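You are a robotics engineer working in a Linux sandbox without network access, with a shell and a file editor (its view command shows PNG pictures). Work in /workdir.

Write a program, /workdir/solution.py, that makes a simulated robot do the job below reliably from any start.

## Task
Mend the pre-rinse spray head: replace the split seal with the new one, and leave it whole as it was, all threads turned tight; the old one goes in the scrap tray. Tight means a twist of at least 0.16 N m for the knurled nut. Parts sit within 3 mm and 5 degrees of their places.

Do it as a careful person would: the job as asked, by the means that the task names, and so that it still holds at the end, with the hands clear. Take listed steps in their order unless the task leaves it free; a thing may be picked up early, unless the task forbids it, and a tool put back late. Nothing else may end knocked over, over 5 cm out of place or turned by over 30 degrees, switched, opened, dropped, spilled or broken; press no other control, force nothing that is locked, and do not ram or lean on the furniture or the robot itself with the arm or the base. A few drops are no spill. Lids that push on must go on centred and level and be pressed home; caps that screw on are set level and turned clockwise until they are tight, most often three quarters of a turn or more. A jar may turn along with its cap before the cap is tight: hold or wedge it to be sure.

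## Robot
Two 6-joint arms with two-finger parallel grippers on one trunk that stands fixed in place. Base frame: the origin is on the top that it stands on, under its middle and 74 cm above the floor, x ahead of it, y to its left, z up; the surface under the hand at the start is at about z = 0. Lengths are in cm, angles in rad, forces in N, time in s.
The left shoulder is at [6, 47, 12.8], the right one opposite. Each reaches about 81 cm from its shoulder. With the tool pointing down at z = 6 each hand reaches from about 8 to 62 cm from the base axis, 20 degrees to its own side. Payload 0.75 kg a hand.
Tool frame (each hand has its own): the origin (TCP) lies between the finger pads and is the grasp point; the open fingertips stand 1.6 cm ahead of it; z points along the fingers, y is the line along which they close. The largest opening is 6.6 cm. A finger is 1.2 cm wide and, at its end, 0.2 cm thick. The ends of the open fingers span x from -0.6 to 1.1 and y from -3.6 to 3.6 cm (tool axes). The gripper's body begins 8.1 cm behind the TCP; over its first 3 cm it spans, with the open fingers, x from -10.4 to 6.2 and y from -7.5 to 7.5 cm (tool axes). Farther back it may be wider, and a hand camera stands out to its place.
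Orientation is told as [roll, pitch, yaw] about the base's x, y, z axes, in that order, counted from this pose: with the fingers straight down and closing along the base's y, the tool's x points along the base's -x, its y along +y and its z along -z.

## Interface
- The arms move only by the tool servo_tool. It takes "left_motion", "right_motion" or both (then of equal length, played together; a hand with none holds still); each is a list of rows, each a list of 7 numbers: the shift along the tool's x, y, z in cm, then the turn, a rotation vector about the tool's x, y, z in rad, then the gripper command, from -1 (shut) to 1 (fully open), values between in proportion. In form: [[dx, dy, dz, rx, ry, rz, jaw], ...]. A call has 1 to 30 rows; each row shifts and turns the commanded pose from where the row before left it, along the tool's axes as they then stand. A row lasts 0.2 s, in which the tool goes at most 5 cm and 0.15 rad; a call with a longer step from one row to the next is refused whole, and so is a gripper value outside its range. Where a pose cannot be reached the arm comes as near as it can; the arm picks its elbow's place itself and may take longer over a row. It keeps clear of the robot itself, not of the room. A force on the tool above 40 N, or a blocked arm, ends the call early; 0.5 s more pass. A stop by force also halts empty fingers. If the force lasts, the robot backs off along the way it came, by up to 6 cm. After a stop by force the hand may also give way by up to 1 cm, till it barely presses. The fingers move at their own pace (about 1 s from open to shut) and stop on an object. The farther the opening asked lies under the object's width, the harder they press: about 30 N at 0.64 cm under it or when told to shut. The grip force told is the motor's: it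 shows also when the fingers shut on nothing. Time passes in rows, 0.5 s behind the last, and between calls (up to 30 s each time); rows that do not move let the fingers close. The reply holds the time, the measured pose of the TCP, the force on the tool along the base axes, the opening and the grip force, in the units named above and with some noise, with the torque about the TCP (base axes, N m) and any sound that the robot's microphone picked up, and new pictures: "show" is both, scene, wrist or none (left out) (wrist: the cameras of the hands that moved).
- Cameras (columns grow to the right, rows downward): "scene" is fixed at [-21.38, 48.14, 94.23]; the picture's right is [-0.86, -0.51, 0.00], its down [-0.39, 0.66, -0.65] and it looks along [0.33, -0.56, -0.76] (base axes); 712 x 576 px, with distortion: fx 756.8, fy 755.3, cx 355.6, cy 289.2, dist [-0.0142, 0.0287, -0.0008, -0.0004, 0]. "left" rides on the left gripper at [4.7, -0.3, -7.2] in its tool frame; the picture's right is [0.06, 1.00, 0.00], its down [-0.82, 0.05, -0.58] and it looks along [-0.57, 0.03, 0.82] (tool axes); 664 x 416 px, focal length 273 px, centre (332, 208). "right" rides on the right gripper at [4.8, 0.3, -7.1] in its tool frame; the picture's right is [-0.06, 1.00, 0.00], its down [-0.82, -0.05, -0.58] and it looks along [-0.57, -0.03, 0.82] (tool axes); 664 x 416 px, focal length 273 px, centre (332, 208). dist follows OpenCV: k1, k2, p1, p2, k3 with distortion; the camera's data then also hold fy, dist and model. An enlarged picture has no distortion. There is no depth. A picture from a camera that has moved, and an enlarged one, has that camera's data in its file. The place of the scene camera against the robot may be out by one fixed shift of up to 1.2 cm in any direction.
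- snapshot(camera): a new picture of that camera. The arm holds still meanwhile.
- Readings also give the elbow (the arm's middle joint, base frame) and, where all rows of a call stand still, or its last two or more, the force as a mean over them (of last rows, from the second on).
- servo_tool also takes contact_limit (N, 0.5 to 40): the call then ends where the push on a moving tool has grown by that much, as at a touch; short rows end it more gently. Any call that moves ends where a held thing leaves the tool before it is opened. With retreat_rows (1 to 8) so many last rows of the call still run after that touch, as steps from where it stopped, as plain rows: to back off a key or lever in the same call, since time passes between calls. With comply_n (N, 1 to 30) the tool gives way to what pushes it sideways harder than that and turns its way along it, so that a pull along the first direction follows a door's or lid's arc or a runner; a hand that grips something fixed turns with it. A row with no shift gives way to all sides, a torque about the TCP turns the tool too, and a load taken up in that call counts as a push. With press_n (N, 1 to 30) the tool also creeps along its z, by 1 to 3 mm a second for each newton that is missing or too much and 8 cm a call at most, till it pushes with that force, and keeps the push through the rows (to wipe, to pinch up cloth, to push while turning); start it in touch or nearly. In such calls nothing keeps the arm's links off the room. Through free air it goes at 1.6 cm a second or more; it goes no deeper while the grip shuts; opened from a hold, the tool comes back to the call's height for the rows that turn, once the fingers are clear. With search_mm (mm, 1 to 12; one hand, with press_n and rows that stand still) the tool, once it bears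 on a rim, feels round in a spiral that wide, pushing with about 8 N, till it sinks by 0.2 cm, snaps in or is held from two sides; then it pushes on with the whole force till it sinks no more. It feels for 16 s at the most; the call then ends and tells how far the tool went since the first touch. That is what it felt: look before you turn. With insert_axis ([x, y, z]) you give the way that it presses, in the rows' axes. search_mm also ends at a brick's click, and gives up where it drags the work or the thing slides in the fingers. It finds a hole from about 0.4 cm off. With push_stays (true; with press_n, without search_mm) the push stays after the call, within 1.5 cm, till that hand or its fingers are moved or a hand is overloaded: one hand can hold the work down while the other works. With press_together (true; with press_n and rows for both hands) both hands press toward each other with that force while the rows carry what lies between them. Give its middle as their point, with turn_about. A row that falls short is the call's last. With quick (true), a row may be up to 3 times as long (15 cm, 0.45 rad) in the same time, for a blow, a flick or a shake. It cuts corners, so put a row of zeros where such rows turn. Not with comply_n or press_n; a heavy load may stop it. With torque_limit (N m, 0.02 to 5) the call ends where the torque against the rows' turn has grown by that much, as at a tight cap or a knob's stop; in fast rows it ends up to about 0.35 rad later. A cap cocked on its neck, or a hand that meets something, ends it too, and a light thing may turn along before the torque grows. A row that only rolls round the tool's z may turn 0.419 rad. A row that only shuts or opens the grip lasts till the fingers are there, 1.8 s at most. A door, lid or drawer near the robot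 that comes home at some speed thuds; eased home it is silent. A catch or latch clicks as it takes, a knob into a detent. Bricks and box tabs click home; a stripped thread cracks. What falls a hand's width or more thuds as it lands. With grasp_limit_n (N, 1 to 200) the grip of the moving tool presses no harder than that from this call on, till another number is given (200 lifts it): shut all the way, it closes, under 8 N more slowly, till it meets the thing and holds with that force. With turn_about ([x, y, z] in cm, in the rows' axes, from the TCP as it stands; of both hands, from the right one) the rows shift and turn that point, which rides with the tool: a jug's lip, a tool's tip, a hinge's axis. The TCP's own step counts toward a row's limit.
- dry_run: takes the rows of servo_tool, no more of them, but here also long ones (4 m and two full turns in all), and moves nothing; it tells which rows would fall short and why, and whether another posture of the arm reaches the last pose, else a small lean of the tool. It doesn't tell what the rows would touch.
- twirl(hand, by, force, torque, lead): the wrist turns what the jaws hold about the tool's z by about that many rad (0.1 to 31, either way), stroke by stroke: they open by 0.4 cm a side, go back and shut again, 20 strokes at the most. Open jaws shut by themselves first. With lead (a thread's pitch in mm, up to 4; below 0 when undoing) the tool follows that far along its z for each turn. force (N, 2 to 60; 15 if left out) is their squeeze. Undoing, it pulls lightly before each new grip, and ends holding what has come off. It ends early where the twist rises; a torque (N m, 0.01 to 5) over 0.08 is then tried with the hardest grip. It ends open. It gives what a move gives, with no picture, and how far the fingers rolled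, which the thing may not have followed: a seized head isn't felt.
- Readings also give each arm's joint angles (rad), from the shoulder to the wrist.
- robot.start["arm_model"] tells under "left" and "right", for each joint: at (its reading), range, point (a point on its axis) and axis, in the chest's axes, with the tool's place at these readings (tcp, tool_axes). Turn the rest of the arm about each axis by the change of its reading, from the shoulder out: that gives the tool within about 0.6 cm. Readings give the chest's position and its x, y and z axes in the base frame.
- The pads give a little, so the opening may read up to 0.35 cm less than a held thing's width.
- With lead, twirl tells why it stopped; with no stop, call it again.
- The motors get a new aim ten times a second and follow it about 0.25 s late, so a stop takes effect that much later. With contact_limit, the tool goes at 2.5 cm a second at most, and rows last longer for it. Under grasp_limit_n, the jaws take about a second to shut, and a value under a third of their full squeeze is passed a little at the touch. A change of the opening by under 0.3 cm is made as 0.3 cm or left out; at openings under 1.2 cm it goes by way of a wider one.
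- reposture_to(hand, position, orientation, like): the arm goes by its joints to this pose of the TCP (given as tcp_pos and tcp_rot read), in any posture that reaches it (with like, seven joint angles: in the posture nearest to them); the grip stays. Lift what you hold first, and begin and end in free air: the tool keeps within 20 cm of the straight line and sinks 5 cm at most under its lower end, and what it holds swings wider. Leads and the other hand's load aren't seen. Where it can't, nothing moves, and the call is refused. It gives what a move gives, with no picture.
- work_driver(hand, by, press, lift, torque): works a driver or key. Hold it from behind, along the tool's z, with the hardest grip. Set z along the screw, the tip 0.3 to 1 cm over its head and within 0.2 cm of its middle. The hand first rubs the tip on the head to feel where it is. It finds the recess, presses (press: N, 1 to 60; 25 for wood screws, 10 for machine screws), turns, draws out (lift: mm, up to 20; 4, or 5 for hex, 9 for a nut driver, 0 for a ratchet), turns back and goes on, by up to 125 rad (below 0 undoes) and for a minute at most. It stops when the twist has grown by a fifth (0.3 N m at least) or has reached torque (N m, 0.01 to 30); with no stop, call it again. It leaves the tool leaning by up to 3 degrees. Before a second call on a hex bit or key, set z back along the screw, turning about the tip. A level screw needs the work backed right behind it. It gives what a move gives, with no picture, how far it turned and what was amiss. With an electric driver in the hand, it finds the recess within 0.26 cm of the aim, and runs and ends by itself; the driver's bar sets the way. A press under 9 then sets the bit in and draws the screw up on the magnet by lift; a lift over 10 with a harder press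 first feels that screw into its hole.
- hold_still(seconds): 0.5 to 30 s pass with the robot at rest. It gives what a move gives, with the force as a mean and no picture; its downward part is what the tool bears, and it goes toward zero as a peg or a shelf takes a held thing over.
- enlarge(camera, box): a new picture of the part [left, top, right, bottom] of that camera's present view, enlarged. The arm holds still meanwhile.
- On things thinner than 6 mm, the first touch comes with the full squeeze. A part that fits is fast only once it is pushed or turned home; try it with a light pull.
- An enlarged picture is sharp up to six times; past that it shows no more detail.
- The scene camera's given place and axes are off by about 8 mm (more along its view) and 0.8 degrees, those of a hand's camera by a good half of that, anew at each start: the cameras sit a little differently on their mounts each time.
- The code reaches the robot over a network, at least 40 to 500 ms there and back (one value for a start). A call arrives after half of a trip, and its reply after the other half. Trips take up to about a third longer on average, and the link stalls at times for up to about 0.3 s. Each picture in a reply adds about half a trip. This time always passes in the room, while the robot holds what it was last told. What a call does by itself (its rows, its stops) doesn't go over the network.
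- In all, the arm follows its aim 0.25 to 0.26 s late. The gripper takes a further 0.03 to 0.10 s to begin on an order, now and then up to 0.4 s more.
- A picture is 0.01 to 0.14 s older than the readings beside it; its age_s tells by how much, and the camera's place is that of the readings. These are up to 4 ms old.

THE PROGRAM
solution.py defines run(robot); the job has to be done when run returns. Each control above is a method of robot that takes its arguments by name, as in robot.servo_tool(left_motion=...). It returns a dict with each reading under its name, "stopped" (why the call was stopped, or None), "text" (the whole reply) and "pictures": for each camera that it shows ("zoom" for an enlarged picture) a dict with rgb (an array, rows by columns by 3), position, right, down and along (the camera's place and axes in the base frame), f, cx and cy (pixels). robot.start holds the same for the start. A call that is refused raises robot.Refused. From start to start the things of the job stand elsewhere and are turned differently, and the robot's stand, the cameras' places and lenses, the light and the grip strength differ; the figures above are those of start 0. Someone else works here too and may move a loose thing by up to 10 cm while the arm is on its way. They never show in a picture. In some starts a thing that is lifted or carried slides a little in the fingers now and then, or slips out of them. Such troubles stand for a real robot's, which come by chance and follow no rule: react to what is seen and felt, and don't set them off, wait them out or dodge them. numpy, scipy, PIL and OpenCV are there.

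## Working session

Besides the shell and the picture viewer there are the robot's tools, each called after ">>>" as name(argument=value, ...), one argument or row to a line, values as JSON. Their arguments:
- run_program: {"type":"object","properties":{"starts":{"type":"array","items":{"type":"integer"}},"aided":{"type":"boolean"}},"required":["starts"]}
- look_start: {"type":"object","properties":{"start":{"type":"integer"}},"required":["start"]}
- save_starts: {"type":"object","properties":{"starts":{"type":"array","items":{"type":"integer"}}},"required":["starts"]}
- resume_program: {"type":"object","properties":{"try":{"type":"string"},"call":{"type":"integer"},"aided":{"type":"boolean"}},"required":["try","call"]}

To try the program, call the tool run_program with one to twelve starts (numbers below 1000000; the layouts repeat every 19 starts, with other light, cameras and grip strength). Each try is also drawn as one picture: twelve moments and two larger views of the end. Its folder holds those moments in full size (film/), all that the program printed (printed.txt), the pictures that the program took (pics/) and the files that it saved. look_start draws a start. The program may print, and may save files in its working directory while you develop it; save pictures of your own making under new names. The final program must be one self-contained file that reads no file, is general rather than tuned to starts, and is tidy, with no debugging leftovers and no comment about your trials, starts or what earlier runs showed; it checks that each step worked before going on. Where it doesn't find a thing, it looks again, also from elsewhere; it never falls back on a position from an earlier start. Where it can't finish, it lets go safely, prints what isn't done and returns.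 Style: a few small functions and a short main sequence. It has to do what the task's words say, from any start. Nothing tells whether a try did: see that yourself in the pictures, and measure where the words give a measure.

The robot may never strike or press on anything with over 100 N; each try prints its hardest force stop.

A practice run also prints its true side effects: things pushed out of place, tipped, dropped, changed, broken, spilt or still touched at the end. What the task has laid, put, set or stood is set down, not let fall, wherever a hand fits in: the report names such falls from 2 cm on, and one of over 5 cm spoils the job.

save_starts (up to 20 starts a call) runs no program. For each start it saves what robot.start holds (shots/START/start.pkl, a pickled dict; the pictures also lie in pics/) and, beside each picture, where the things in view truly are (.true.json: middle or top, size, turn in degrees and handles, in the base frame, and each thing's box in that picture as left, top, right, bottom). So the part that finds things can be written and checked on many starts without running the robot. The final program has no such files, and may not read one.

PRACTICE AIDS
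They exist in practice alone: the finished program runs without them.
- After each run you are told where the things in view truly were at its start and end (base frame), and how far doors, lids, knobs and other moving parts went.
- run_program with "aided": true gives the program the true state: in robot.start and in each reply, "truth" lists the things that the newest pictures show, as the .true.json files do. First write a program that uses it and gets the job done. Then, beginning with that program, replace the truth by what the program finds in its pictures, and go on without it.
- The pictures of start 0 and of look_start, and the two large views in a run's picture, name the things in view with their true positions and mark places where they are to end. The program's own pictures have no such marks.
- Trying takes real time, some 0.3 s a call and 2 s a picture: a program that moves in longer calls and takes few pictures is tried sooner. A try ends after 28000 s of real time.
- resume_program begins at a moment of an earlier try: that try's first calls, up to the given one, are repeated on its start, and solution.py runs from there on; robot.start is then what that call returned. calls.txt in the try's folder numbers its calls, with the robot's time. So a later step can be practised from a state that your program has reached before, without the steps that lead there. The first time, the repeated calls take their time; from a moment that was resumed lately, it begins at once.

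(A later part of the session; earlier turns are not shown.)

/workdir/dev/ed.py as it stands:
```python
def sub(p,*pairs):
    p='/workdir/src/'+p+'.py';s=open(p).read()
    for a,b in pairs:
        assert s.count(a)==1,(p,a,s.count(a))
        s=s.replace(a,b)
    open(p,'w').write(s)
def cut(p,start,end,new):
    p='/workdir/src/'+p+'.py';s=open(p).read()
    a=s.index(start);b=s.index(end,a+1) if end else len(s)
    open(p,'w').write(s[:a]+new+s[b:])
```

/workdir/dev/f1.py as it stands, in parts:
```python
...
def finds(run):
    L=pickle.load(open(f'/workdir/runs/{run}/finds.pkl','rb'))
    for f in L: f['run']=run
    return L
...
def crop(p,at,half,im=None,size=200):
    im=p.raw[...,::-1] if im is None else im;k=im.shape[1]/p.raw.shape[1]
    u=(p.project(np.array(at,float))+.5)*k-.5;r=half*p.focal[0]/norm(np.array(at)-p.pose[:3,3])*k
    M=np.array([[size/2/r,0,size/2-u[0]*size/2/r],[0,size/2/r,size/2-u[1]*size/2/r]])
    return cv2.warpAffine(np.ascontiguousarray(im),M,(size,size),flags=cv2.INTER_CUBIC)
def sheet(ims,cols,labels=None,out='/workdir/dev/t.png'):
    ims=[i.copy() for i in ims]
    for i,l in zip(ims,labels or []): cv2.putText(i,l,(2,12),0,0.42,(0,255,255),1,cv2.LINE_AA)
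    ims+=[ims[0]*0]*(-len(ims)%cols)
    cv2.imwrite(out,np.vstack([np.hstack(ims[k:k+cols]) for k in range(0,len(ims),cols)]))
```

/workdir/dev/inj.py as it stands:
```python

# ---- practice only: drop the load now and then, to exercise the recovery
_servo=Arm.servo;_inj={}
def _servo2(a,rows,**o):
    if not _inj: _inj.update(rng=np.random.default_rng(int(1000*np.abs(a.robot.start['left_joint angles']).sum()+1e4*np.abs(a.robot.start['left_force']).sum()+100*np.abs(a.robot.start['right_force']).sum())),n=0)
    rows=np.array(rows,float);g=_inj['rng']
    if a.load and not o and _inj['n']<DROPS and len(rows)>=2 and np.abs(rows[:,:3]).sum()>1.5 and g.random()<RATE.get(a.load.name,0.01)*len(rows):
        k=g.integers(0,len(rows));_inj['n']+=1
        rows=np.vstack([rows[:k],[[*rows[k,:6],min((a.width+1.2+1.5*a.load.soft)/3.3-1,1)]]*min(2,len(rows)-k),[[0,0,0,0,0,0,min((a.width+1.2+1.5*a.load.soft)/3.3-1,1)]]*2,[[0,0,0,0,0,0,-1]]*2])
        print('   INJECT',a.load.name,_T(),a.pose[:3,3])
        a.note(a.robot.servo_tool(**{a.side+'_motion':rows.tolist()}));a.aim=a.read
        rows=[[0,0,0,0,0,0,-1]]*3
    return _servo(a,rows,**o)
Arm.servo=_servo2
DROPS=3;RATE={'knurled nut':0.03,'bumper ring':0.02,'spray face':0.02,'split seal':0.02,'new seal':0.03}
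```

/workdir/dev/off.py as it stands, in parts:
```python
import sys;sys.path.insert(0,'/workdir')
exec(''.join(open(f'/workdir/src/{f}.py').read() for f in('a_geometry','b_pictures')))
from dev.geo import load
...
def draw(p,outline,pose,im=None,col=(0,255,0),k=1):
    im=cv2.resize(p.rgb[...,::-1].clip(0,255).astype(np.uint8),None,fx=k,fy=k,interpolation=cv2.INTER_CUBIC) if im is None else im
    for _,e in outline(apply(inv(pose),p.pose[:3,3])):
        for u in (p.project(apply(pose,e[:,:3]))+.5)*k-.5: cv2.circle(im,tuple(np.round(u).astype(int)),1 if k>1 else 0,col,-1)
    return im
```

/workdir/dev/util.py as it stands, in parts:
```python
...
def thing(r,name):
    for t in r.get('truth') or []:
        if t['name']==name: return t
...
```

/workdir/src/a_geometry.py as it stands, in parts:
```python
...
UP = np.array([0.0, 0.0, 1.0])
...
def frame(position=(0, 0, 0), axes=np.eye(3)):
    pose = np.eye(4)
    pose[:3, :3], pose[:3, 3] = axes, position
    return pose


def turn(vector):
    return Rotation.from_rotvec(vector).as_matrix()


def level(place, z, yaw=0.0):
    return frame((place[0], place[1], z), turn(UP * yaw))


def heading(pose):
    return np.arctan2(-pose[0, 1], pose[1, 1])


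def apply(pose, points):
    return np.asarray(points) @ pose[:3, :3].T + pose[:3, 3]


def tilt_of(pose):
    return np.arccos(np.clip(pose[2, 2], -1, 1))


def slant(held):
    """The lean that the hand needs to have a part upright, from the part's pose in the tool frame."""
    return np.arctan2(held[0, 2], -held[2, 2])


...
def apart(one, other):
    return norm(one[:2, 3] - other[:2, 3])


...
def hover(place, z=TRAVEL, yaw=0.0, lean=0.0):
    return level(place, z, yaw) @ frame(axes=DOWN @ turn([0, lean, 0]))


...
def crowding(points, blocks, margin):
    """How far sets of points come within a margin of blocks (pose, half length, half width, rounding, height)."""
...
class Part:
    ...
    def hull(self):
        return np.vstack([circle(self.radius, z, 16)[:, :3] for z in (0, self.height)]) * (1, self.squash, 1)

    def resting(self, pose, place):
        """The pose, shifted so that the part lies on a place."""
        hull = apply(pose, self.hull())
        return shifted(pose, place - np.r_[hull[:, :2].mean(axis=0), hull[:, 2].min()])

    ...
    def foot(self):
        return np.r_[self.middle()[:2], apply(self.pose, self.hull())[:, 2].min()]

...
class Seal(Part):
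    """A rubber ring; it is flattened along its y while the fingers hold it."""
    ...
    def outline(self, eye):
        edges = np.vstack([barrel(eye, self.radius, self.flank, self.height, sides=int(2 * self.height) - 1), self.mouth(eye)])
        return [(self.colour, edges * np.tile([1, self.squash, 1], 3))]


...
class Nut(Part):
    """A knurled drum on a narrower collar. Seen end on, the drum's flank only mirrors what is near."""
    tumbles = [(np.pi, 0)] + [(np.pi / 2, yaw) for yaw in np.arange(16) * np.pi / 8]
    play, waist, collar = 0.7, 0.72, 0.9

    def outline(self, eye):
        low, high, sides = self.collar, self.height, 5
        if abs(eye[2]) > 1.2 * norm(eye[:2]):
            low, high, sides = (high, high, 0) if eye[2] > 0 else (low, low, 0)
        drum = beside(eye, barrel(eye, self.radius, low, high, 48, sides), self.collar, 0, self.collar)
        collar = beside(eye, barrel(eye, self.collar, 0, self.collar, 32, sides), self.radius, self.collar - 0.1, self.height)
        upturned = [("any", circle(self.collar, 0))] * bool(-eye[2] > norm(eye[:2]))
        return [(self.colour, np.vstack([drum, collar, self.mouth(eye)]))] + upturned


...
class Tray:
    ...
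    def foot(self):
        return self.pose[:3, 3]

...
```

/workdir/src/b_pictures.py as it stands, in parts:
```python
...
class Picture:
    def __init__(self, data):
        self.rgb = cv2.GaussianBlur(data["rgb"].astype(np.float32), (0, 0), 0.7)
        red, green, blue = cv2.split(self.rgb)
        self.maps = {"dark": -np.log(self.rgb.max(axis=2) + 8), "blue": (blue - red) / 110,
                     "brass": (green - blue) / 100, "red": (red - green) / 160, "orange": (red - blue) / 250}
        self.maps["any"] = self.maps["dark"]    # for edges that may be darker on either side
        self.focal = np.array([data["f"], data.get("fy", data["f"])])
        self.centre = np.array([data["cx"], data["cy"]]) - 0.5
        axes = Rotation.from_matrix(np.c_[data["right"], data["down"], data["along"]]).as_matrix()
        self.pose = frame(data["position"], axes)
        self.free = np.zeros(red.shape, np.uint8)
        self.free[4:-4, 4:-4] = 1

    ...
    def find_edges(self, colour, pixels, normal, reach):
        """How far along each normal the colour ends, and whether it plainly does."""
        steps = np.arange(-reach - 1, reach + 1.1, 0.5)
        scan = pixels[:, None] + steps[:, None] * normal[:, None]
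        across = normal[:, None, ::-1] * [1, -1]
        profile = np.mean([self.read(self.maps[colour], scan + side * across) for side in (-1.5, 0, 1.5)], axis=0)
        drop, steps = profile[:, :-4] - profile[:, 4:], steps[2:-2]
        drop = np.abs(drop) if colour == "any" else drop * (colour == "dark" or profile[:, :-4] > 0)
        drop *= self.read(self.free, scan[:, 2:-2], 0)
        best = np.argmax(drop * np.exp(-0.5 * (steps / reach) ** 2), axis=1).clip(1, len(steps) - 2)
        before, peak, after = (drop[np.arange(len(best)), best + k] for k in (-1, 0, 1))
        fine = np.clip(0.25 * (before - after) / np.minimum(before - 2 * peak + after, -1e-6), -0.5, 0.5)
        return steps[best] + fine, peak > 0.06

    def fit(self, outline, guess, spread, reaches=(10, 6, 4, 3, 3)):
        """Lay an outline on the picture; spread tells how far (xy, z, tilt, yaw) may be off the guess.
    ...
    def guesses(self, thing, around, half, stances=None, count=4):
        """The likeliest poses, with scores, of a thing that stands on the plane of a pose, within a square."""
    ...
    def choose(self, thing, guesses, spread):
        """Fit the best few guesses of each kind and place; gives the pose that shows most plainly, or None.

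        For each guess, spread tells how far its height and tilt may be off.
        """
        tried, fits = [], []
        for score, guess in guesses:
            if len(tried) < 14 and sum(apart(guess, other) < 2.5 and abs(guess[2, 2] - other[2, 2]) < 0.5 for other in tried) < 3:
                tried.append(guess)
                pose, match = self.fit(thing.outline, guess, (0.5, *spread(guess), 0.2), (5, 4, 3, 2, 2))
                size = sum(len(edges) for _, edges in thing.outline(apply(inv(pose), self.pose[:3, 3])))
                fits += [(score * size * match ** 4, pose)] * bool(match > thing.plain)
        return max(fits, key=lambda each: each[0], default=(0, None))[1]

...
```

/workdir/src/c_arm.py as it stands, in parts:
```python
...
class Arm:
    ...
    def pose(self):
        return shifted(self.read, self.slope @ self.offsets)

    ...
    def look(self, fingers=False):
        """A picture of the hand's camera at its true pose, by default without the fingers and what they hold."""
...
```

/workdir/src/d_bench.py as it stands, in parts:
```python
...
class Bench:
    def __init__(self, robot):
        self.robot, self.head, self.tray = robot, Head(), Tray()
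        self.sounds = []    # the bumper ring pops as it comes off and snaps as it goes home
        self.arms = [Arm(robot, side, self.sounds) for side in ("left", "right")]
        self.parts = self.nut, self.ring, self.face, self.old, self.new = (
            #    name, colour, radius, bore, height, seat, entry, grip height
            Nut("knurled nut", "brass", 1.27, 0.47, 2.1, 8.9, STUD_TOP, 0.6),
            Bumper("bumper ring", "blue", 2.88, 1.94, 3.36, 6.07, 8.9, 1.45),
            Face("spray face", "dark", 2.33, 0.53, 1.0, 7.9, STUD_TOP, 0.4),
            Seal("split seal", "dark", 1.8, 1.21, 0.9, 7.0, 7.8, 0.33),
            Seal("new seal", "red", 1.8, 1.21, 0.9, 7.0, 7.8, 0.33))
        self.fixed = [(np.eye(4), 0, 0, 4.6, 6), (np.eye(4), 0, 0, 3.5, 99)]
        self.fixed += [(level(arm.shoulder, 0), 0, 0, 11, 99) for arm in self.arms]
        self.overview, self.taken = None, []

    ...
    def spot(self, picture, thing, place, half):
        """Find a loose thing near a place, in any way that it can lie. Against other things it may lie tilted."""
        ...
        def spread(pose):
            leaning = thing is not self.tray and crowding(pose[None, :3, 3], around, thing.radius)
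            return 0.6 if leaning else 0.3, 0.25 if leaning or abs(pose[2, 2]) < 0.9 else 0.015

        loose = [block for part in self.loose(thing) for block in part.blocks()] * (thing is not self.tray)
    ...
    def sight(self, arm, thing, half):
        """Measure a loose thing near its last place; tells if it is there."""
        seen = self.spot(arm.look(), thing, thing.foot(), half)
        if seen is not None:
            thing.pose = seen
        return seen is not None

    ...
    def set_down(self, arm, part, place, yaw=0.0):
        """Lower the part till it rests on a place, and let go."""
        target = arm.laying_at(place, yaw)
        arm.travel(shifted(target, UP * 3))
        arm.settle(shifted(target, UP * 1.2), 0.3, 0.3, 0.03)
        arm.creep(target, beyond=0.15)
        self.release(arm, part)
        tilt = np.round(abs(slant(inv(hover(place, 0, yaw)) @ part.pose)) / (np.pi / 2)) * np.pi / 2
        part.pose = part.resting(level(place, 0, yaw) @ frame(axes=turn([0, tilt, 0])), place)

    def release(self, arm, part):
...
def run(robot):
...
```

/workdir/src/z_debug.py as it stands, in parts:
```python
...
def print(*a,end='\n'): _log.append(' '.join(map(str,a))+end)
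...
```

View /workdir/dev/t.png

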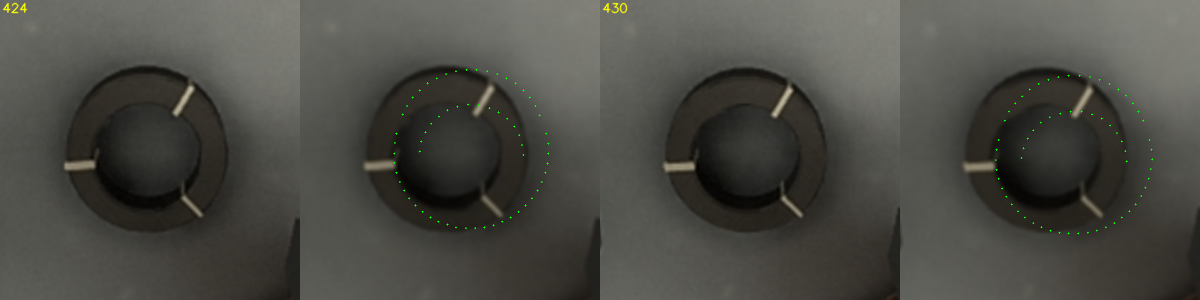

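```bash
cd /workdir && cat > dev/f8.py <<'EOF'
from dev.f1 import *
import sys,glob
from multiprocessing import Pool
def maps(p,k):
    r,g,b=cv2.split(p.rgb)
    p.maps['dark']=p.maps['any']=-np.log(p.rgb.max(axis=2)+8) if k==0 else -np.log(np.maximum(r,k*b)+8) if k>0 else -np.log(np.maximum(r,-k*(b+g-r).clip(0))+8)
def job(run):
    out=[]
    for f in finds(run):
        if f['name']=='split seal' and f['truth'] and len(f['args'])==3:
            p=pic(f);t=old;t.squash=f['squash'];around,half,rests=f['args'];sp=(f['spread'] or [(0.3,0.015)])[0];row=[]
            for k in (0,1.5,-1.5):
                maps(p,k);G=p.guesses(t,around,half)
                if not G: row.append((0,0,0));continue
                s,g=G[0];q,m=p.fit(t.outline,g,(0.5,*sp,0.2),(5,4,3,2,2));row.append((s,G[1][0] if len(G)>1 else 0,m))
            out.append(f"{run[-2:]} {f['n']} half {half} z {f['truth'][0]['centre'][2]} d{norm(around[:3,3]-p.pose[:3,3]):.0f} "+' | '.join('%.2f %.2f m%.2f'%r for r in row))
    return out
if __name__=='__main__':
    runs=[os.path.basename(d) for a in sys.argv[1:] for d in sorted(glob.glob(f'/workdir/runs/{a}*'))]
    for o in Pool(6).map(job,runs): print('\n'.join(o[:12]))
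EOF
nproc; python3 -m dev.f8 038 039 | grep -v "z 1[0-9]\.. d11 0.[5-9]" | head -90
```

```text
2
t0 289 half 0.8 z 14.6 d9 0.68 0.14 m1.00 | 0.68 0.16 m1.00 | 0.69 0.15 m1.00
t0 291 half 0.8 z 14.0 d9 0.71 0.21 m1.00 | 0.71 0.23 m1.00 | 0.72 0.20 m1.00
t0 294 half 0.8 z 8.4 d9 0.72 0.25 m0.98 | 0.71 0.25 m0.98 | 0.72 0.23 m0.98
t0 320 half 13 z 0.9 d23 0.75 0.28 m0.98 | 0.72 0.27 m0.97 | 0.75 0.28 m0.97
t0 691 half 13 z 0.9 d24 0.77 0.29 m0.97 | 0.74 0.27 m0.97 | 0.76 0.28 m0.97
14 318 half 0.8 z 14.4 d10 0.69 0.14 m0.96 | 0.69 0.14 m0.96 | 0.69 0.14 m0.94
14 320 half 0.8 z 13.8 d10 0.74 0.20 m0.96 | 0.74 0.22 m0.96 | 0.74 0.20 m0.96
14 323 half 0.8 z 8.1 d10 0.74 0.23 m0.92 | 0.74 0.24 m0.92 | 0.74 0.23 m0.92
14 336 half 13 z 0.9 d23 0.71 0.22 m0.97 | 0.69 0.21 m0.95 | 0.71 0.21 m0.97
17 301 half 0.8 z 8.1 d11 0.69 0.30 m1.00 | 0.68 0.32 m1.00 | 0.68 0.31 m1.00
17 318 half 13 z 0.9 d24 0.78 0.38 m1.00 | 0.72 0.31 m0.98 | 0.75 0.32 m1.00
23 296 half 0.8 z 14.4 d10 0.70 0.17 m1.00 | 0.70 0.15 m1.00 | 0.70 0.16 m1.00
23 299 half 0.8 z 14.4 d10 0.71 0.19 m1.00 | 0.71 0.19 m1.00 | 0.71 0.18 m1.00
23 301 half 0.8 z 8.5 d10 0.71 0.20 m1.00 | 0.71 0.20 m1.00 | 0.72 0.18 m1.00
23 319 half 13 z 0.9 d24 0.75 0.31 m0.98 | 0.73 0.30 m0.97 | 0.74 0.30 m0.98
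23 1072 half 13 z 0.9 d24 0.74 0.30 m0.98 | 0.72 0.29 m0.95 | 0.74 0.29 m0.98
14 295 half 0.8 z 14.2 d10 0.68 0.23 m0.96 | 0.69 0.21 m0.96 | 0.69 0.23 m0.96
14 300 half 0.8 z 7.8 d11 0.75 0.19 m0.92 | 0.75 0.21 m0.92 | 0.75 0.19 m0.92
14 312 half 13 z 0.9 d24 0.72 0.29 m0.97 | 0.70 0.28 m0.97 | 0.72 0.28 m0.97
14 841 half 13 z 0.9 d24 0.73 0.31 m0.98 | 0.70 0.30 m0.97 | 0.73 0.30 m0.97
17 293 half 0.8 z 8.0 d11 0.72 0.28 m1.00 | 0.71 0.32 m1.00 | 0.72 0.31 m1.00
17 310 half 13 z 0.9 d24 0.78 0.32 m0.98 | 0.71 0.31 m0.98 | 0.75 0.34 m0.98
17 719 half 13 z 0.9 d24 0.79 0.29 m1.00 | 0.72 0.27 m0.98 | 0.75 0.27 m0.98
29 323 half 13 z 0.5 d24 0.53 0.27 m0.95 | 0.61 0.27 m0.95 | 0.65 0.27 m0.95
29 326 half 2 z 0.5 d14 0.48 0.16 m0.94 | 0.57 0.16 m0.95 | 0.63 0.17 m0.95
29 328 half 2 z 0.5 d12 0.61 0.12 m0.95 | 0.68 0.12 m0.95 | 0.73 0.11 m0.95
29 337 half 0.8 z 14.9 d10 0.69 0.30 m0.98 | 0.67 0.33 m0.98 | 0.68 0.33 m0.98
29 339 half 0.8 z 14.4 d10 0.69 0.27 m0.98 | 0.67 0.30 m0.98 | 0.68 0.30 m0.98
29 342 half 0.8 z 8.5 d10 0.70 0.27 m0.98 | 0.69 0.29 m0.98 | 0.69 0.30 m0.98
29 355 half 13 z 0.9 d23 0.77 0.27 m0.98 | 0.67 0.25 m0.97 | 0.70 0.25 m0.98
29 908 half 13 z 0.9 d24 0.78 0.27 m1.00 | 0.65 0.25 m0.97 | 0.68 0.25 m0.98
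30 294 half 0.8 z 8.4 d11 0.72 0.25 m1.00 | 0.72 0.27 m1.00 | 0.73 0.26 m1.00
30 299 half 13 z 0.9 d24 0.78 0.28 m0.98 | 0.73 0.26 m0.98 | 0.76 0.26 m0.98
30 809 half 13 z 0.9 d24 0.77 0.28 m0.98 | 0.72 0.26 m0.97 | 0.75 0.26 m0.97
31 285 half 0.8 z 14.4 d9 0.58 0.24 m0.90 | 0.64 0.22 m0.96 | 0.66 0.20 m0.94
31 311 half 13 z 0.5 d24 0.55 0.33 m0.89 | 0.63 0.34 m0.92 | 0.67 0.36 m0.94
31 314 half 2 z 0.5 d14 0.45 0.13 m0.91 | 0.60 0.13 m0.94 | 0.67 0.15 m0.94
31 320 half 2 z 0.5 d11 0.42 0.16 m0.81 | 0.54 0.17 m0.88 | 0.61 0.17 m0.88
31 335 half 13 z 0.5 d24 0.28 0.27 m0.89 | 0.31 0.26 m0.97 | 0.33 0.26 m0.97
31 341 half 2 z 0.5 d14 0.32 0.17 m0.83 | 0.49 0.17 m0.84 | 0.58 0.19 m0.89
31 344 half 2 z 0.5 d11 0.37 0.20 m0.80 | 0.50 0.19 m0.84 | 0.57 0.18 m0.84
31 353 half 0.8 z 14.8 d10 0.70 0.21 m0.98 | 0.69 0.24 m0.98 | 0.69 0.24 m0.98
31 355 half 0.8 z 14.3 d10 0.70 0.22 m0.98 | 0.69 0.25 m0.98 | 0.70 0.24 m0.98
31 357 half 0.8 z 8.9 d10 0.71 0.20 m0.98 | 0.70 0.23 m1.00 | 0.71 0.23 m1.00
31 375 half 13 z 0.9 d24 0.76 0.27 m0.98 | 0.66 0.24 m0.97 | 0.70 0.24 m0.97
31 812 half 13 z 0.9 d24 0.76 0.26 m0.98 | 0.68 0.23 m0.95 | 0.72 0.24 m0.97
32 295 half 0.8 z 14.8 d10 0.53 0.19 m0.76 | 0.62 0.25 m0.80 | 0.65 0.24 m0.84
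32 321 half 13 z 0.5 d24 0.47 0.30 m0.91 | 0.61 0.31 m0.94 | 0.66 0.31 m0.95
32 326 half 2 z 0.5 d14 0.30 0.16 m0.84 | 0.50 0.17 m0.91 | 0.61 0.17 m0.95
32 329 half 2 z 0.5 d11 0.36 0.13 m0.81 | 0.49 0.14 m0.88 | 0.56 0.13 m0.88
32 347 half 13 z 0.5 d24 0.33 0.32 m0.52 | 0.39 0.30 m0.58 | 0.42 0.31 m0.41
32 350 half 22 z 0.5 d31 0.55 0.53 m0.73 | 0.59 0.56 m0.95 | 0.62 0.59 m0.95
32 353 half 22 z 0.5 d31 0.47 0.47 m0.91 | 0.57 0.48 m0.94 | 0.61 0.52 m0.97
32 360 half 13 z 0.5 d26 0.53 0.42 m0.88 | 0.60 0.42 m0.91 | 0.64 0.44 m0.92
32 365 half 2 z 0.5 d13 0.39 0.22 m0.81 | 0.51 0.21 m0.88 | 0.57 0.20 m0.89
32 367 half 2 z 0.5 d10 0.45 0.25 m0.80 | 0.55 0.27 m0.83 | 0.60 0.26 m0.88
32 386 half 13 z 0.5 d23 0.40 0.36 m0.84 | 0.54 0.36 m0.94 | 0.60 0.36 m0.97
32 390 half 2 z 0.5 d14 0.44 0.12 m0.91 | 0.60 0.10 m0.94 | 0.66 0.10 m0.94
```

```bash
cd /workdir && python3 - <<'EOF'
import sys;sys.path.insert(0,'/workdir/dev')
from ed import *
sub('b_pictures',
('''"brass": (green - blue) / 100, "red": (red - green) / 160, "orange": (red - blue) / 250}''',
'''"brass": (green - blue) / 100, "red": (red - green) / 160, "orange": (red - blue) / 250,
                     "umber": -np.log(np.maximum(red, 1.5 * (blue + green - red)) + 8)}'''),
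('''drop * (colour == "dark" or profile''','''drop * (colour in ("dark", "umber") or profile'''))
sub('d_bench',('Seal("split seal", "dark"','Seal("split seal", "umber"'))
EOF
python3 -m dev.f7 039_start32 split 347 424 430 | cut -c1-330; dev/pr 30 190 | grep -v "   reg " | grep -B8 -A6 "Again, since the spray face\|nut is no longer"; dev/pr 29 190 | grep -v "   reg " | grep -B8 -A6 "no longer"; dev/pr 31 | grep -B3 -A3 "isn't free"
```

```text
347 split seal res False (0.6, 0.25) [(np.float32(0.42), np.float64(0.41), array([ -6.7, -12.3,  -0.7]), 19), (np.float32(0.31), np.float64(0.31), array([-2.2,  1.6, -0.1]), 12), (np.float32(0.27), np.float64(0.96), array([  3.8, -10.6,   0.1]), 2), (np.float32(0.26), np.float64(0.55), array([ 11.7, -12. ,  -0.2]), 23)] ([24.2, 
424 split seal res False (0.3, 0.015) [(np.float32(0.49), np.float64(0.89), array([ 0.1, -0. ,  0.1]), 1), (np.float32(0.17), np.float64(0.25), array([ 2. , -1.6, -0.2]), 0), (np.float32(0.14), np.float64(0.08), array([1.8, 2.1, 0. ]), 0), (np.float32(0.09), np.float64(0.08), array([-1.1,  1.4,  0.1]), 0)] ([16.1, -4.5, 0.5], 0)
430 split seal res False (0.3, 0.015) [(np.float32(0.45), np.float64(0.88), array([ 0.1, -0.1,  0.1]), 1), (np.float32(0.15), np.float64(0.25), array([ 1.9, -1.7, -0.1]), 0), (np.float32(0.14), np.float64(0.16), array([1.9, 1.4, 0.1]), 0), (np.float32(0.08), np.float64(0.11), array([-1.8, -1.6,  0. ]), 0)] ([16.1, -4.5, 0.5], 0)
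   held new seal 1.0 [ 0.24 -0.    1.77] [0.98 0.73] w 3.46 bel [ 9.44 -2.57  8.96]  true [12.8, -3.0, 8.9] tilt 0
   creep True [-0.04  0.08  0.07] F [-4.0, -11.1, 1.4]
  find right new seal [353 403s]
   fitted new seal True 1.0 [ 0.05  0.01 -0.13 -0.12 -0.4   0.  ]
  find right spray face [357 407s]
   sight spray face True 0.75 [ 17.01 -28.34  -0.09] tilt 0.2 0.0 z 16.2  true [18.5, -28.9, 0.5] tilt 0
  pick right spray face [362 413s]
   sight spray face False 0.0 [ 17.01 -28.34  -0.09] tilt 0.2 0.0 z 6.0  true [11.1, -23.1, 0.5] tilt 0
Again, since the spray face is no longer under the hand.
  find right spray face [365 416s]
   sight spray face False 0.23 [ 17.01 -28.34  -0.09] tilt 0.2 0.0 z 15.8  true [11.1, -23.1, 0.5] tilt 0
Again, since the spray face wasn't where it was last seen.
  find right spray face [369 422s]
   grasp [1.31 0.  ]
   sight spray face True 0.9 [  9.27 -22.81  -0.  ] tilt 0.1 -0.0 z 16.1  true [11.1, -23.1, 0.5] tilt 0
  pick right spray face [372 429s]
   grasp [1.31 0.  ]
   sight spray face True 1.0 [  9.02 -22.69  -0.03] tilt 0.2 16.0 z 6.0  true [11.1, -23.1, 0.5] tilt 0
--
   SOUND [495 548s] ['snap']
   press 22 {} [ 9.68 -2.33 11.14] [-0.5, -1.6, 25.7] None
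  find right knurled nut [496 549s]
   grasp [ 1.56 -0.68]
   sight knurled nut True 0.94 [ 15.11 -19.82  -0.35] tilt 66.1 -88.0 z 16.3  true [17.4, -19.7, 1.3] tilt 90
  pick right knurled nut [501 556s]
   grasp [-1.53  0.51]
   sight knurled nut False 0.49 [ 15.11 -19.82  -0.35] tilt 66.1 -88.0 z 7.9  true [17.4, -19.7, 1.3] tilt 90
Again, since the knurled nut is no longer under the hand.
  find right knurled nut [505 566s]
   grasp [-1.53  0.51]
   sight knurled nut True 0.94 [ 15.14 -19.46  -0.77] tilt 92.4 -89.0 z 16.1  true [17.4, -19.7, 1.3] tilt 90
  pick right knurled nut [509 570s]
   grasp [-1.55  0.51]
   sight knurled nut True 0.89 [ 14.92 -19.36  -1.04] tilt 88.6 -89.0 z 7.1  true [17.4, -19.7, 1.3] tilt 90
   held knurled nut 0.88 [1.2  0.   0.33] [-40.42   0.  ] w 2.34 bel [ 20.89 -24.93  15.09]  true [21.5, -26.4, 15.0] tilt 137
   creep False [-0.04  0.2  -0.1 ] F [-2.9, 1.5, 21.1]
  find right knurled nut [611 744s]
   grasp [0.   0.68]
   sight knurled nut True 0.91 [ 21.82 -24.93  -0.68] tilt 96.1 1.0 z 16.0  true [22.3, -26.3, 1.3] tilt 90
  pick right knurled nut [615 750s]
   grasp [0.02 0.68]
   sight knurled nut False 0.0 [ 21.82 -24.93  -0.68] tilt 96.1 1.0 z 7.1  true [30.9, -27.4, 1.3] tilt 90
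Again, since the knurled nut is no longer under the hand.
  find right knurled nut [620 757s]
   grasp [0.02 0.68]
   sight knurled nut True 0.74 [ 29.93 -25.75  -0.7 ] tilt 88.8 111.0 z 16.0  true [30.9, -27.4, 1.3] tilt 90
  pick right knurled nut [624 762s]
   grasp [-1.2  -0.68]
   sight knurled nut True 0.88 [ 31.01 -26.15  -0.27] tilt 88.4 -11.0 z 7.1  true [30.9, -27.4, 1.3] tilt 90
  lay_down right bumper ring [197 333s]
   place [24.4 -1.3  0. ] 0
   held bumper ring 1.0 [0.15 0.09 3.04] [ 2.4  -2.74] w 5.73 bel [24.17 -1.11 14.55]  true [24.0, 0.5, 14.6] tilt 3
Again, since the place for the bumper ring isn't free.
  lay_down right bumper ring [201 341s]
   place [16.9 -1.3  0. ] 0
   held bumper ring 1.0 [0.15 0.09 3.04] [ 2.41 -2.73] w 5.73 bel [16.69 -1.07 14.19]  true [16.6, 0.5, 14.3] tilt 3
```

```bash
cd /workdir && cat > dev/f5.py <<'EOF'
from dev.f1 import *
ims=[];lab=[]
for run in ('038_start23','039_start14','039_start29','039_start30'):
    for f in finds(run):
        if f['name']=='knurled nut' and f['truth'] and 60<f['truth'][0].get('tilt',0)<120 and f['truth'][0]['centre'][2]<3 and f['result'] is not None:
            p=pic(f);c=apply(f['result'],UP*1.05)
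            if norm(c-p.pose[:3,3])<17:
              ims+=[crop(p,c,2.2,draw(p,nut.outline,f['result'],k=4),size=260)];lab.append(f"{run[-2:]} n{f['n']} t{f['truth'][0].get('tilt')} e{np.degrees(tilt_of(f['result'])):.0f} d{norm(c-p.pose[:3,3]):.0f} z{c[2]:.2f}")
sheet(ims[:20],5,lab)
EOF
python3 -m dev.f5
```

```text
(no output)
```

View /workdir/dev/t.png

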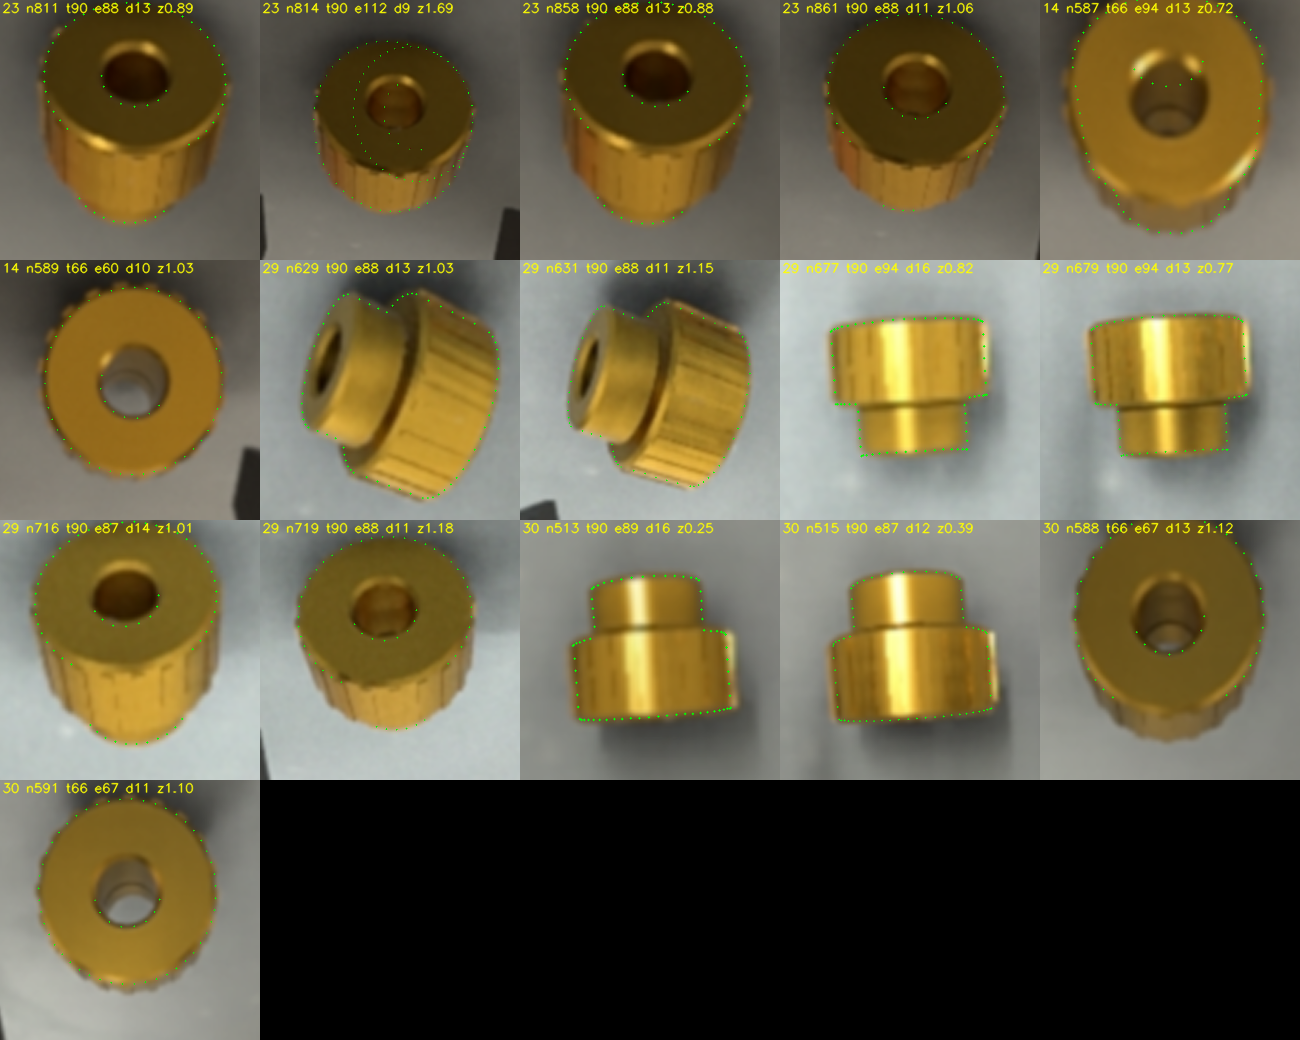

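```bash
cd /workdir && python3 - <<'EOF'
import sys;sys.path.insert(0,'/workdir/dev')
from ed import *
sub('a_geometry',
("[(np.pi / 2, yaw) for yaw in np.arange(16) * np.pi / 8]","[(tilt, yaw) for tilt in (1.15, np.pi / 2) for yaw in np.arange(16) * np.pi / 8]"))
sub('b_pictures',("other[2, 2]) < 0.5 for","other[2, 2]) < 0.3 for"))
sub('d_bench',
('''        tilt = np.round(abs(slant(inv(hover(place, 0, yaw)) @ part.pose)) / (np.pi / 2)) * np.pi / 2
        part.pose = part.resting(level(place, 0, yaw) @ frame(axes=turn([0, tilt, 0])), place)
''',''),
('''            leaning = thing is not self.tray and crowding(pose[None, :3, 3], around, thing.radius)
            return 0.6 if leaning else 0.3, 0.25 if leaning or abs(pose[2, 2]) < 0.9 else 0.015
''','''            if thing is not self.tray and crowding(pose[None, :3, 3], around, thing.radius):
                return 0.6, 0.25
            return (0.3, 0.015) if pose[2, 2] > 0.9 else (0.05, 0.03)
'''),
("seen = self.spot(arm.look(), thing, thing.foot(), half)","seen = self.spot(arm.look(), thing, thing.foot() * (1, 1, thing.foot()[2] > 0.4), half)"),
)
EOF
cat > dev/f6.py <<'EOF'
from dev.f1 import *
import sys
def cands(p,thing,around,half,spread):
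    out=[];tried=[]
    for score,guess in p.guesses(thing,around,half,thing.rests):
        if len(tried)<14 and sum(apart(guess,o)<2.5 and abs(guess[2,2]-o[2,2])<0.3 for o in tried)<3:
            tried.append(guess);pose,m=p.fit(thing.outline,guess,(0.5,*spread(guess),0.2),(5,4,3,2,2))
            size=sum(len(e) for _,e in thing.outline(apply(inv(pose),p.pose[:3,3])))
            out.append((score*size*m**4,score,m,np.degrees(tilt_of(pose)),pose))
    return sorted(out,key=lambda e:-e[0])
if __name__=='__main__':
  for run in sys.argv[1:]:
    for f in finds(run):
        if f['name']=='knurled nut' and f['truth'] and f['truth'][0]['centre'][2]<3 and f['result'] is not None and f['truth'][0].get('tilt',0)>20:
            p=pic(f);c=apply(f['result'],UP*1.05)
            o=cands(p,nut,level(c,0),2,lambda g:(0.3,0.015) if g[2,2]>0.9 else (0.05,0.03))
            print(run[-2:],f['n'],'true',f['truth'][0].get('tilt'),f'd{norm(c-p.pose[:3,3]):.0f}',' | '.join(f'{a:.1f} m{m:.2f} t{t:.0f} h{np.degrees(heading(q)):.0f} z{apply(q,nut.hull())[:,2].min():.1f}' for a,s,m,t,q in o[:3]))
EOF
python3 -m dev.f6 036_start26 038_start23 039_start14 039_start29 039_start30
```

```text
26 520 true 180 d26 53.4 m0.90 t179 h0 z-0.0 | 8.1 m0.73 t1 h-0 z-0.5 | 5.1 m0.65 t89 h78 z-0.0
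26 523 true 180 d16 70.4 m0.96 t179 h0 z0.0 | 17.3 m0.84 t0 h0 z-0.6 | 2.1 m0.51 t88 h49 z-0.0
26 525 true 180 d11 11.6 m0.77 t1 h-0 z0.1 | 5.4 m0.56 t176 h-1 z0.0 | 3.2 m0.53 t92 h21 z-0.1
23 806 true 90 d28 34.9 m1.00 t89 h-139 z-0.0 | 13.7 m0.83 t0 h0 z-0.2 | 7.7 m0.63 t178 h-0 z-0.1
23 811 true 90 d13 11.8 m0.76 t90 h-139 z-0.1 | 8.1 m0.76 t91 h-139 z-0.1 | 7.8 m0.70 t66 h-137 z-0.0
23 814 true 90 d9 10.4 m0.77 t90 h-139 z-0.0 | 9.4 m0.79 t90 h-139 z-0.0 | 6.0 m0.74 t89 h-137 z-0.0
23 853 true 90 d28 35.8 m1.00 t88 h-139 z-0.0 | 13.8 m0.82 t0 h0 z-0.1 | 6.6 m0.69 t69 h-137 z-0.0
23 858 true 90 d13 13.8 m0.79 t90 h-140 z-0.1 | 12.9 m0.82 t91 h-140 z-0.1 | 8.4 m0.72 t66 h-138 z-0.0
23 861 true 90 d11 9.9 m0.76 t90 h-140 z-0.1 | 2.1 m0.48 t178 h0 z-0.1 | 1.8 m0.44 t91 h56 z0.0
14 183 true 180 d24 51.2 m0.87 t178 h-0 z-0.1 | 14.8 m0.83 t0 h0 z-0.9 | 1.8 m0.49 t89 h113 z-0.0
14 518 true 180 d28 47.9 m0.87 t179 h0 z-0.0 | 3.4 m0.60 t1 h0 z-0.5 | 3.0 m0.56 t67 h-132 z-0.0
14 522 true 180 d15 31.7 m0.95 t0 h0 z-0.6 | 27.0 m0.78 t178 h0 z0.0 | 1.5 m0.46 t92 h-156 z-0.1
14 524 true 180 d11 18.2 m0.76 t179 h-0 z0.0 | 12.0 m0.79 t0 h0 z-0.8 | 1.5 m0.47 t89 h-159 z-0.0
14 542 true 180 d25 78.0 m1.00 t179 h0 z-0.0 | 7.8 m0.73 t0 h0 z-0.5 | 5.3 m0.64 t89 h-60 z-0.0
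14 547 true 180 d13 43.4 m1.00 t179 h-0 z-0.1 | 1.5 m0.50 t91 h-18 z-0.1 | 1.5 m0.50 t92 h19 z-0.1
14 549 true 180 d10 47.1 m0.97 t178 h0 z-0.1 | 2.8 m0.60 t90 h-168 z-0.1 | 2.6 m0.56 t88 h176 z-0.1
14 583 true 66 d27 23.7 m0.90 t63 h-176 z0.0 | 12.4 m0.92 t63 h-176 z0.0 | 10.6 m0.68 t178 h-0 z-0.1
14 587 true 66 d13 26.4 m0.97 t70 h179 z-0.1 | 20.8 m0.95 t69 h175 z-0.1 | 20.7 m0.97 t70 h-180 z-0.1
14 589 true 66 d10 13.8 m0.86 t70 h-167 z-0.2 | 12.8 m0.86 t70 h173 z-0.1 | 6.6 m0.73 t69 h165 z-0.1
29 192 true 180 d25 48.4 m0.87 t180 h0 z-0.0 | 18.7 m0.84 t0 h0 z-0.8 | 1.6 m0.48 t92 h68 z-0.1
29 574 true 180 d29 71.7 m0.96 t178 h-0 z-0.1 | 6.2 m0.67 t88 h168 z-0.0 | 4.3 m0.63 t0 h0 z-0.4
29 578 true 180 d15 46.4 m0.85 t177 h-0 z-0.1 | 33.0 m0.93 t0 h0 z-1.0 | 1.4 m0.46 t90 h-153 z-0.0
29 581 true 180 d12 55.0 m0.89 t178 h-0 z-0.0 | 23.9 m0.88 t0 h0 z-0.8 | 1.3 m0.45 t90 h155 z-0.0
29 615 true 90 d29 36.6 m0.95 t93 h1 z-0.1 | 14.5 m0.75 t90 h114 z-0.0 | 11.8 m0.73 t89 h-115 z-0.0
29 624 true 90 d25 13.4 m0.79 t91 h-13 z-0.0 | 12.0 m0.78 t69 h101 z-0.1 | 9.3 m0.72 t91 h-12 z-0.0
29 629 true 90 d13 26.0 m0.90 t88 h-10 z-0.1 | 24.6 m0.88 t89 h-10 z-0.1 | 3.7 m0.57 t62 h18 z-0.0
29 631 true 90 d11 21.5 m0.85 t88 h-9 z-0.1 | 16.9 m0.81 t88 h-10 z-0.1 | 4.5 m0.60 t66 h21 z-0.1
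29 674 true 90 d29 4.4 m0.65 t90 h91 z-0.0 | 3.1 m0.51 t179 h0 z-0.0 | 2.7 m0.59 t86 h-82 z-0.0
29 677 true 90 d16 16.4 m0.89 t93 h93 z-0.1 | 2.6 m0.61 t67 h92 z-0.0 | 2.1 m0.51 t89 h-90 z-0.0
29 679 true 90 d13 11.3 m0.80 t93 h93 z-0.2 | 2.4 m0.59 t70 h92 z-0.1 | 0.8 m0.37 t179 h0 z0.0
29 710 true 90 d29 41.9 m1.00 t89 h178 z-0.0 | 28.9 m1.00 t89 h177 z-0.0 | 15.1 m0.82 t0 h0 z-0.3
29 716 true 90 d14 18.5 m0.85 t91 h179 z-0.1 | 13.9 m0.75 t89 h179 z-0.0 | 8.2 m0.69 t64 h179 z0.0
29 719 true 90 d11 23.4 m0.89 t89 h179 z-0.0 | 16.6 m0.90 t89 h178 z-0.0 | 5.5 m0.58 t179 h-0 z-0.1
30 171 true 90 d23 43.9 m0.97 t86 h-90 z-0.0 | 22.9 m0.87 t72 h-92 z-0.1 | 4.0 m0.62 t0 h0 z-0.3
30 501 true 90 d28 23.1 m0.94 t66 h-88 z-0.0 | 19.3 m0.91 t66 h-101 z-0.0 | 18.8 m0.91 t66 h-76 z-0.0
30 509 true 90 d26 32.6 m0.93 t93 h-90 z-0.1 | 10.1 m0.70 t90 h157 z-0.0 | 9.2 m0.74 t68 h165 z-0.0
30 513 true 90 d16 27.0 m0.86 t91 h-89 z-0.1 | 3.2 m0.59 t87 h93 z-0.0 | 3.1 m0.61 t67 h-87 z-0.0
30 515 true 90 d12 19.4 m0.79 t90 h-89 z-0.0 | 2.2 m0.55 t67 h-88 z-0.0 | 1.8 m0.57 t89 h91 z0.0
30 537 true 180 d24 62.1 m0.93 t179 h0 z-0.1 | 21.6 m0.86 t0 h0 z-1.0 | 1.7 m0.49 t88 h4 z-0.0
30 544 true 180 d13 19.0 m0.78 t178 h0 z-0.1 | 3.2 m0.62 t66 h-163 z-0.0 | 2.5 m0.53 t91 h-175 z-0.1
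30 548 true 180 d11 38.1 m0.95 t179 h0 z-0.2 | 1.1 m0.38 t91 h-2 z-0.0 | 0.8 m0.45 t89 h170 z-0.1
30 582 true 66 d28 26.6 m0.92 t64 h94 z-0.0 | 12.8 m0.90 t64 h95 z-0.0 | 3.8 m0.64 t93 h-19 z-0.1
30 588 true 66 d13 22.4 m0.91 t71 h97 z-0.1 | 7.9 m0.70 t66 h110 z-0.0 | 5.4 m0.70 t65 h82 z-0.0
30 591 true 66 d11 18.9 m0.94 t71 h100 z-0.2 | 11.2 m0.82 t71 h105 z-0.2 | 4.4 m0.67 t70 h77 z-0.1
```

```bash
cd /workdir && python3 - <<'EOF'
import sys;sys.path.insert(0,'/workdir/dev')
from ed import *
sub('b_pictures',("fits += [(score * size * match ** 4, pose)] * bool(match > thing.plain)",
"fits += [(score * size * match ** 4 / np.exp(2 * (pose - guess)[2, 3] ** 2), pose)] * bool(match > thing.plain)"))
EOF
dev/mk dev/inj.py
```

```text
1238 solution.py
```

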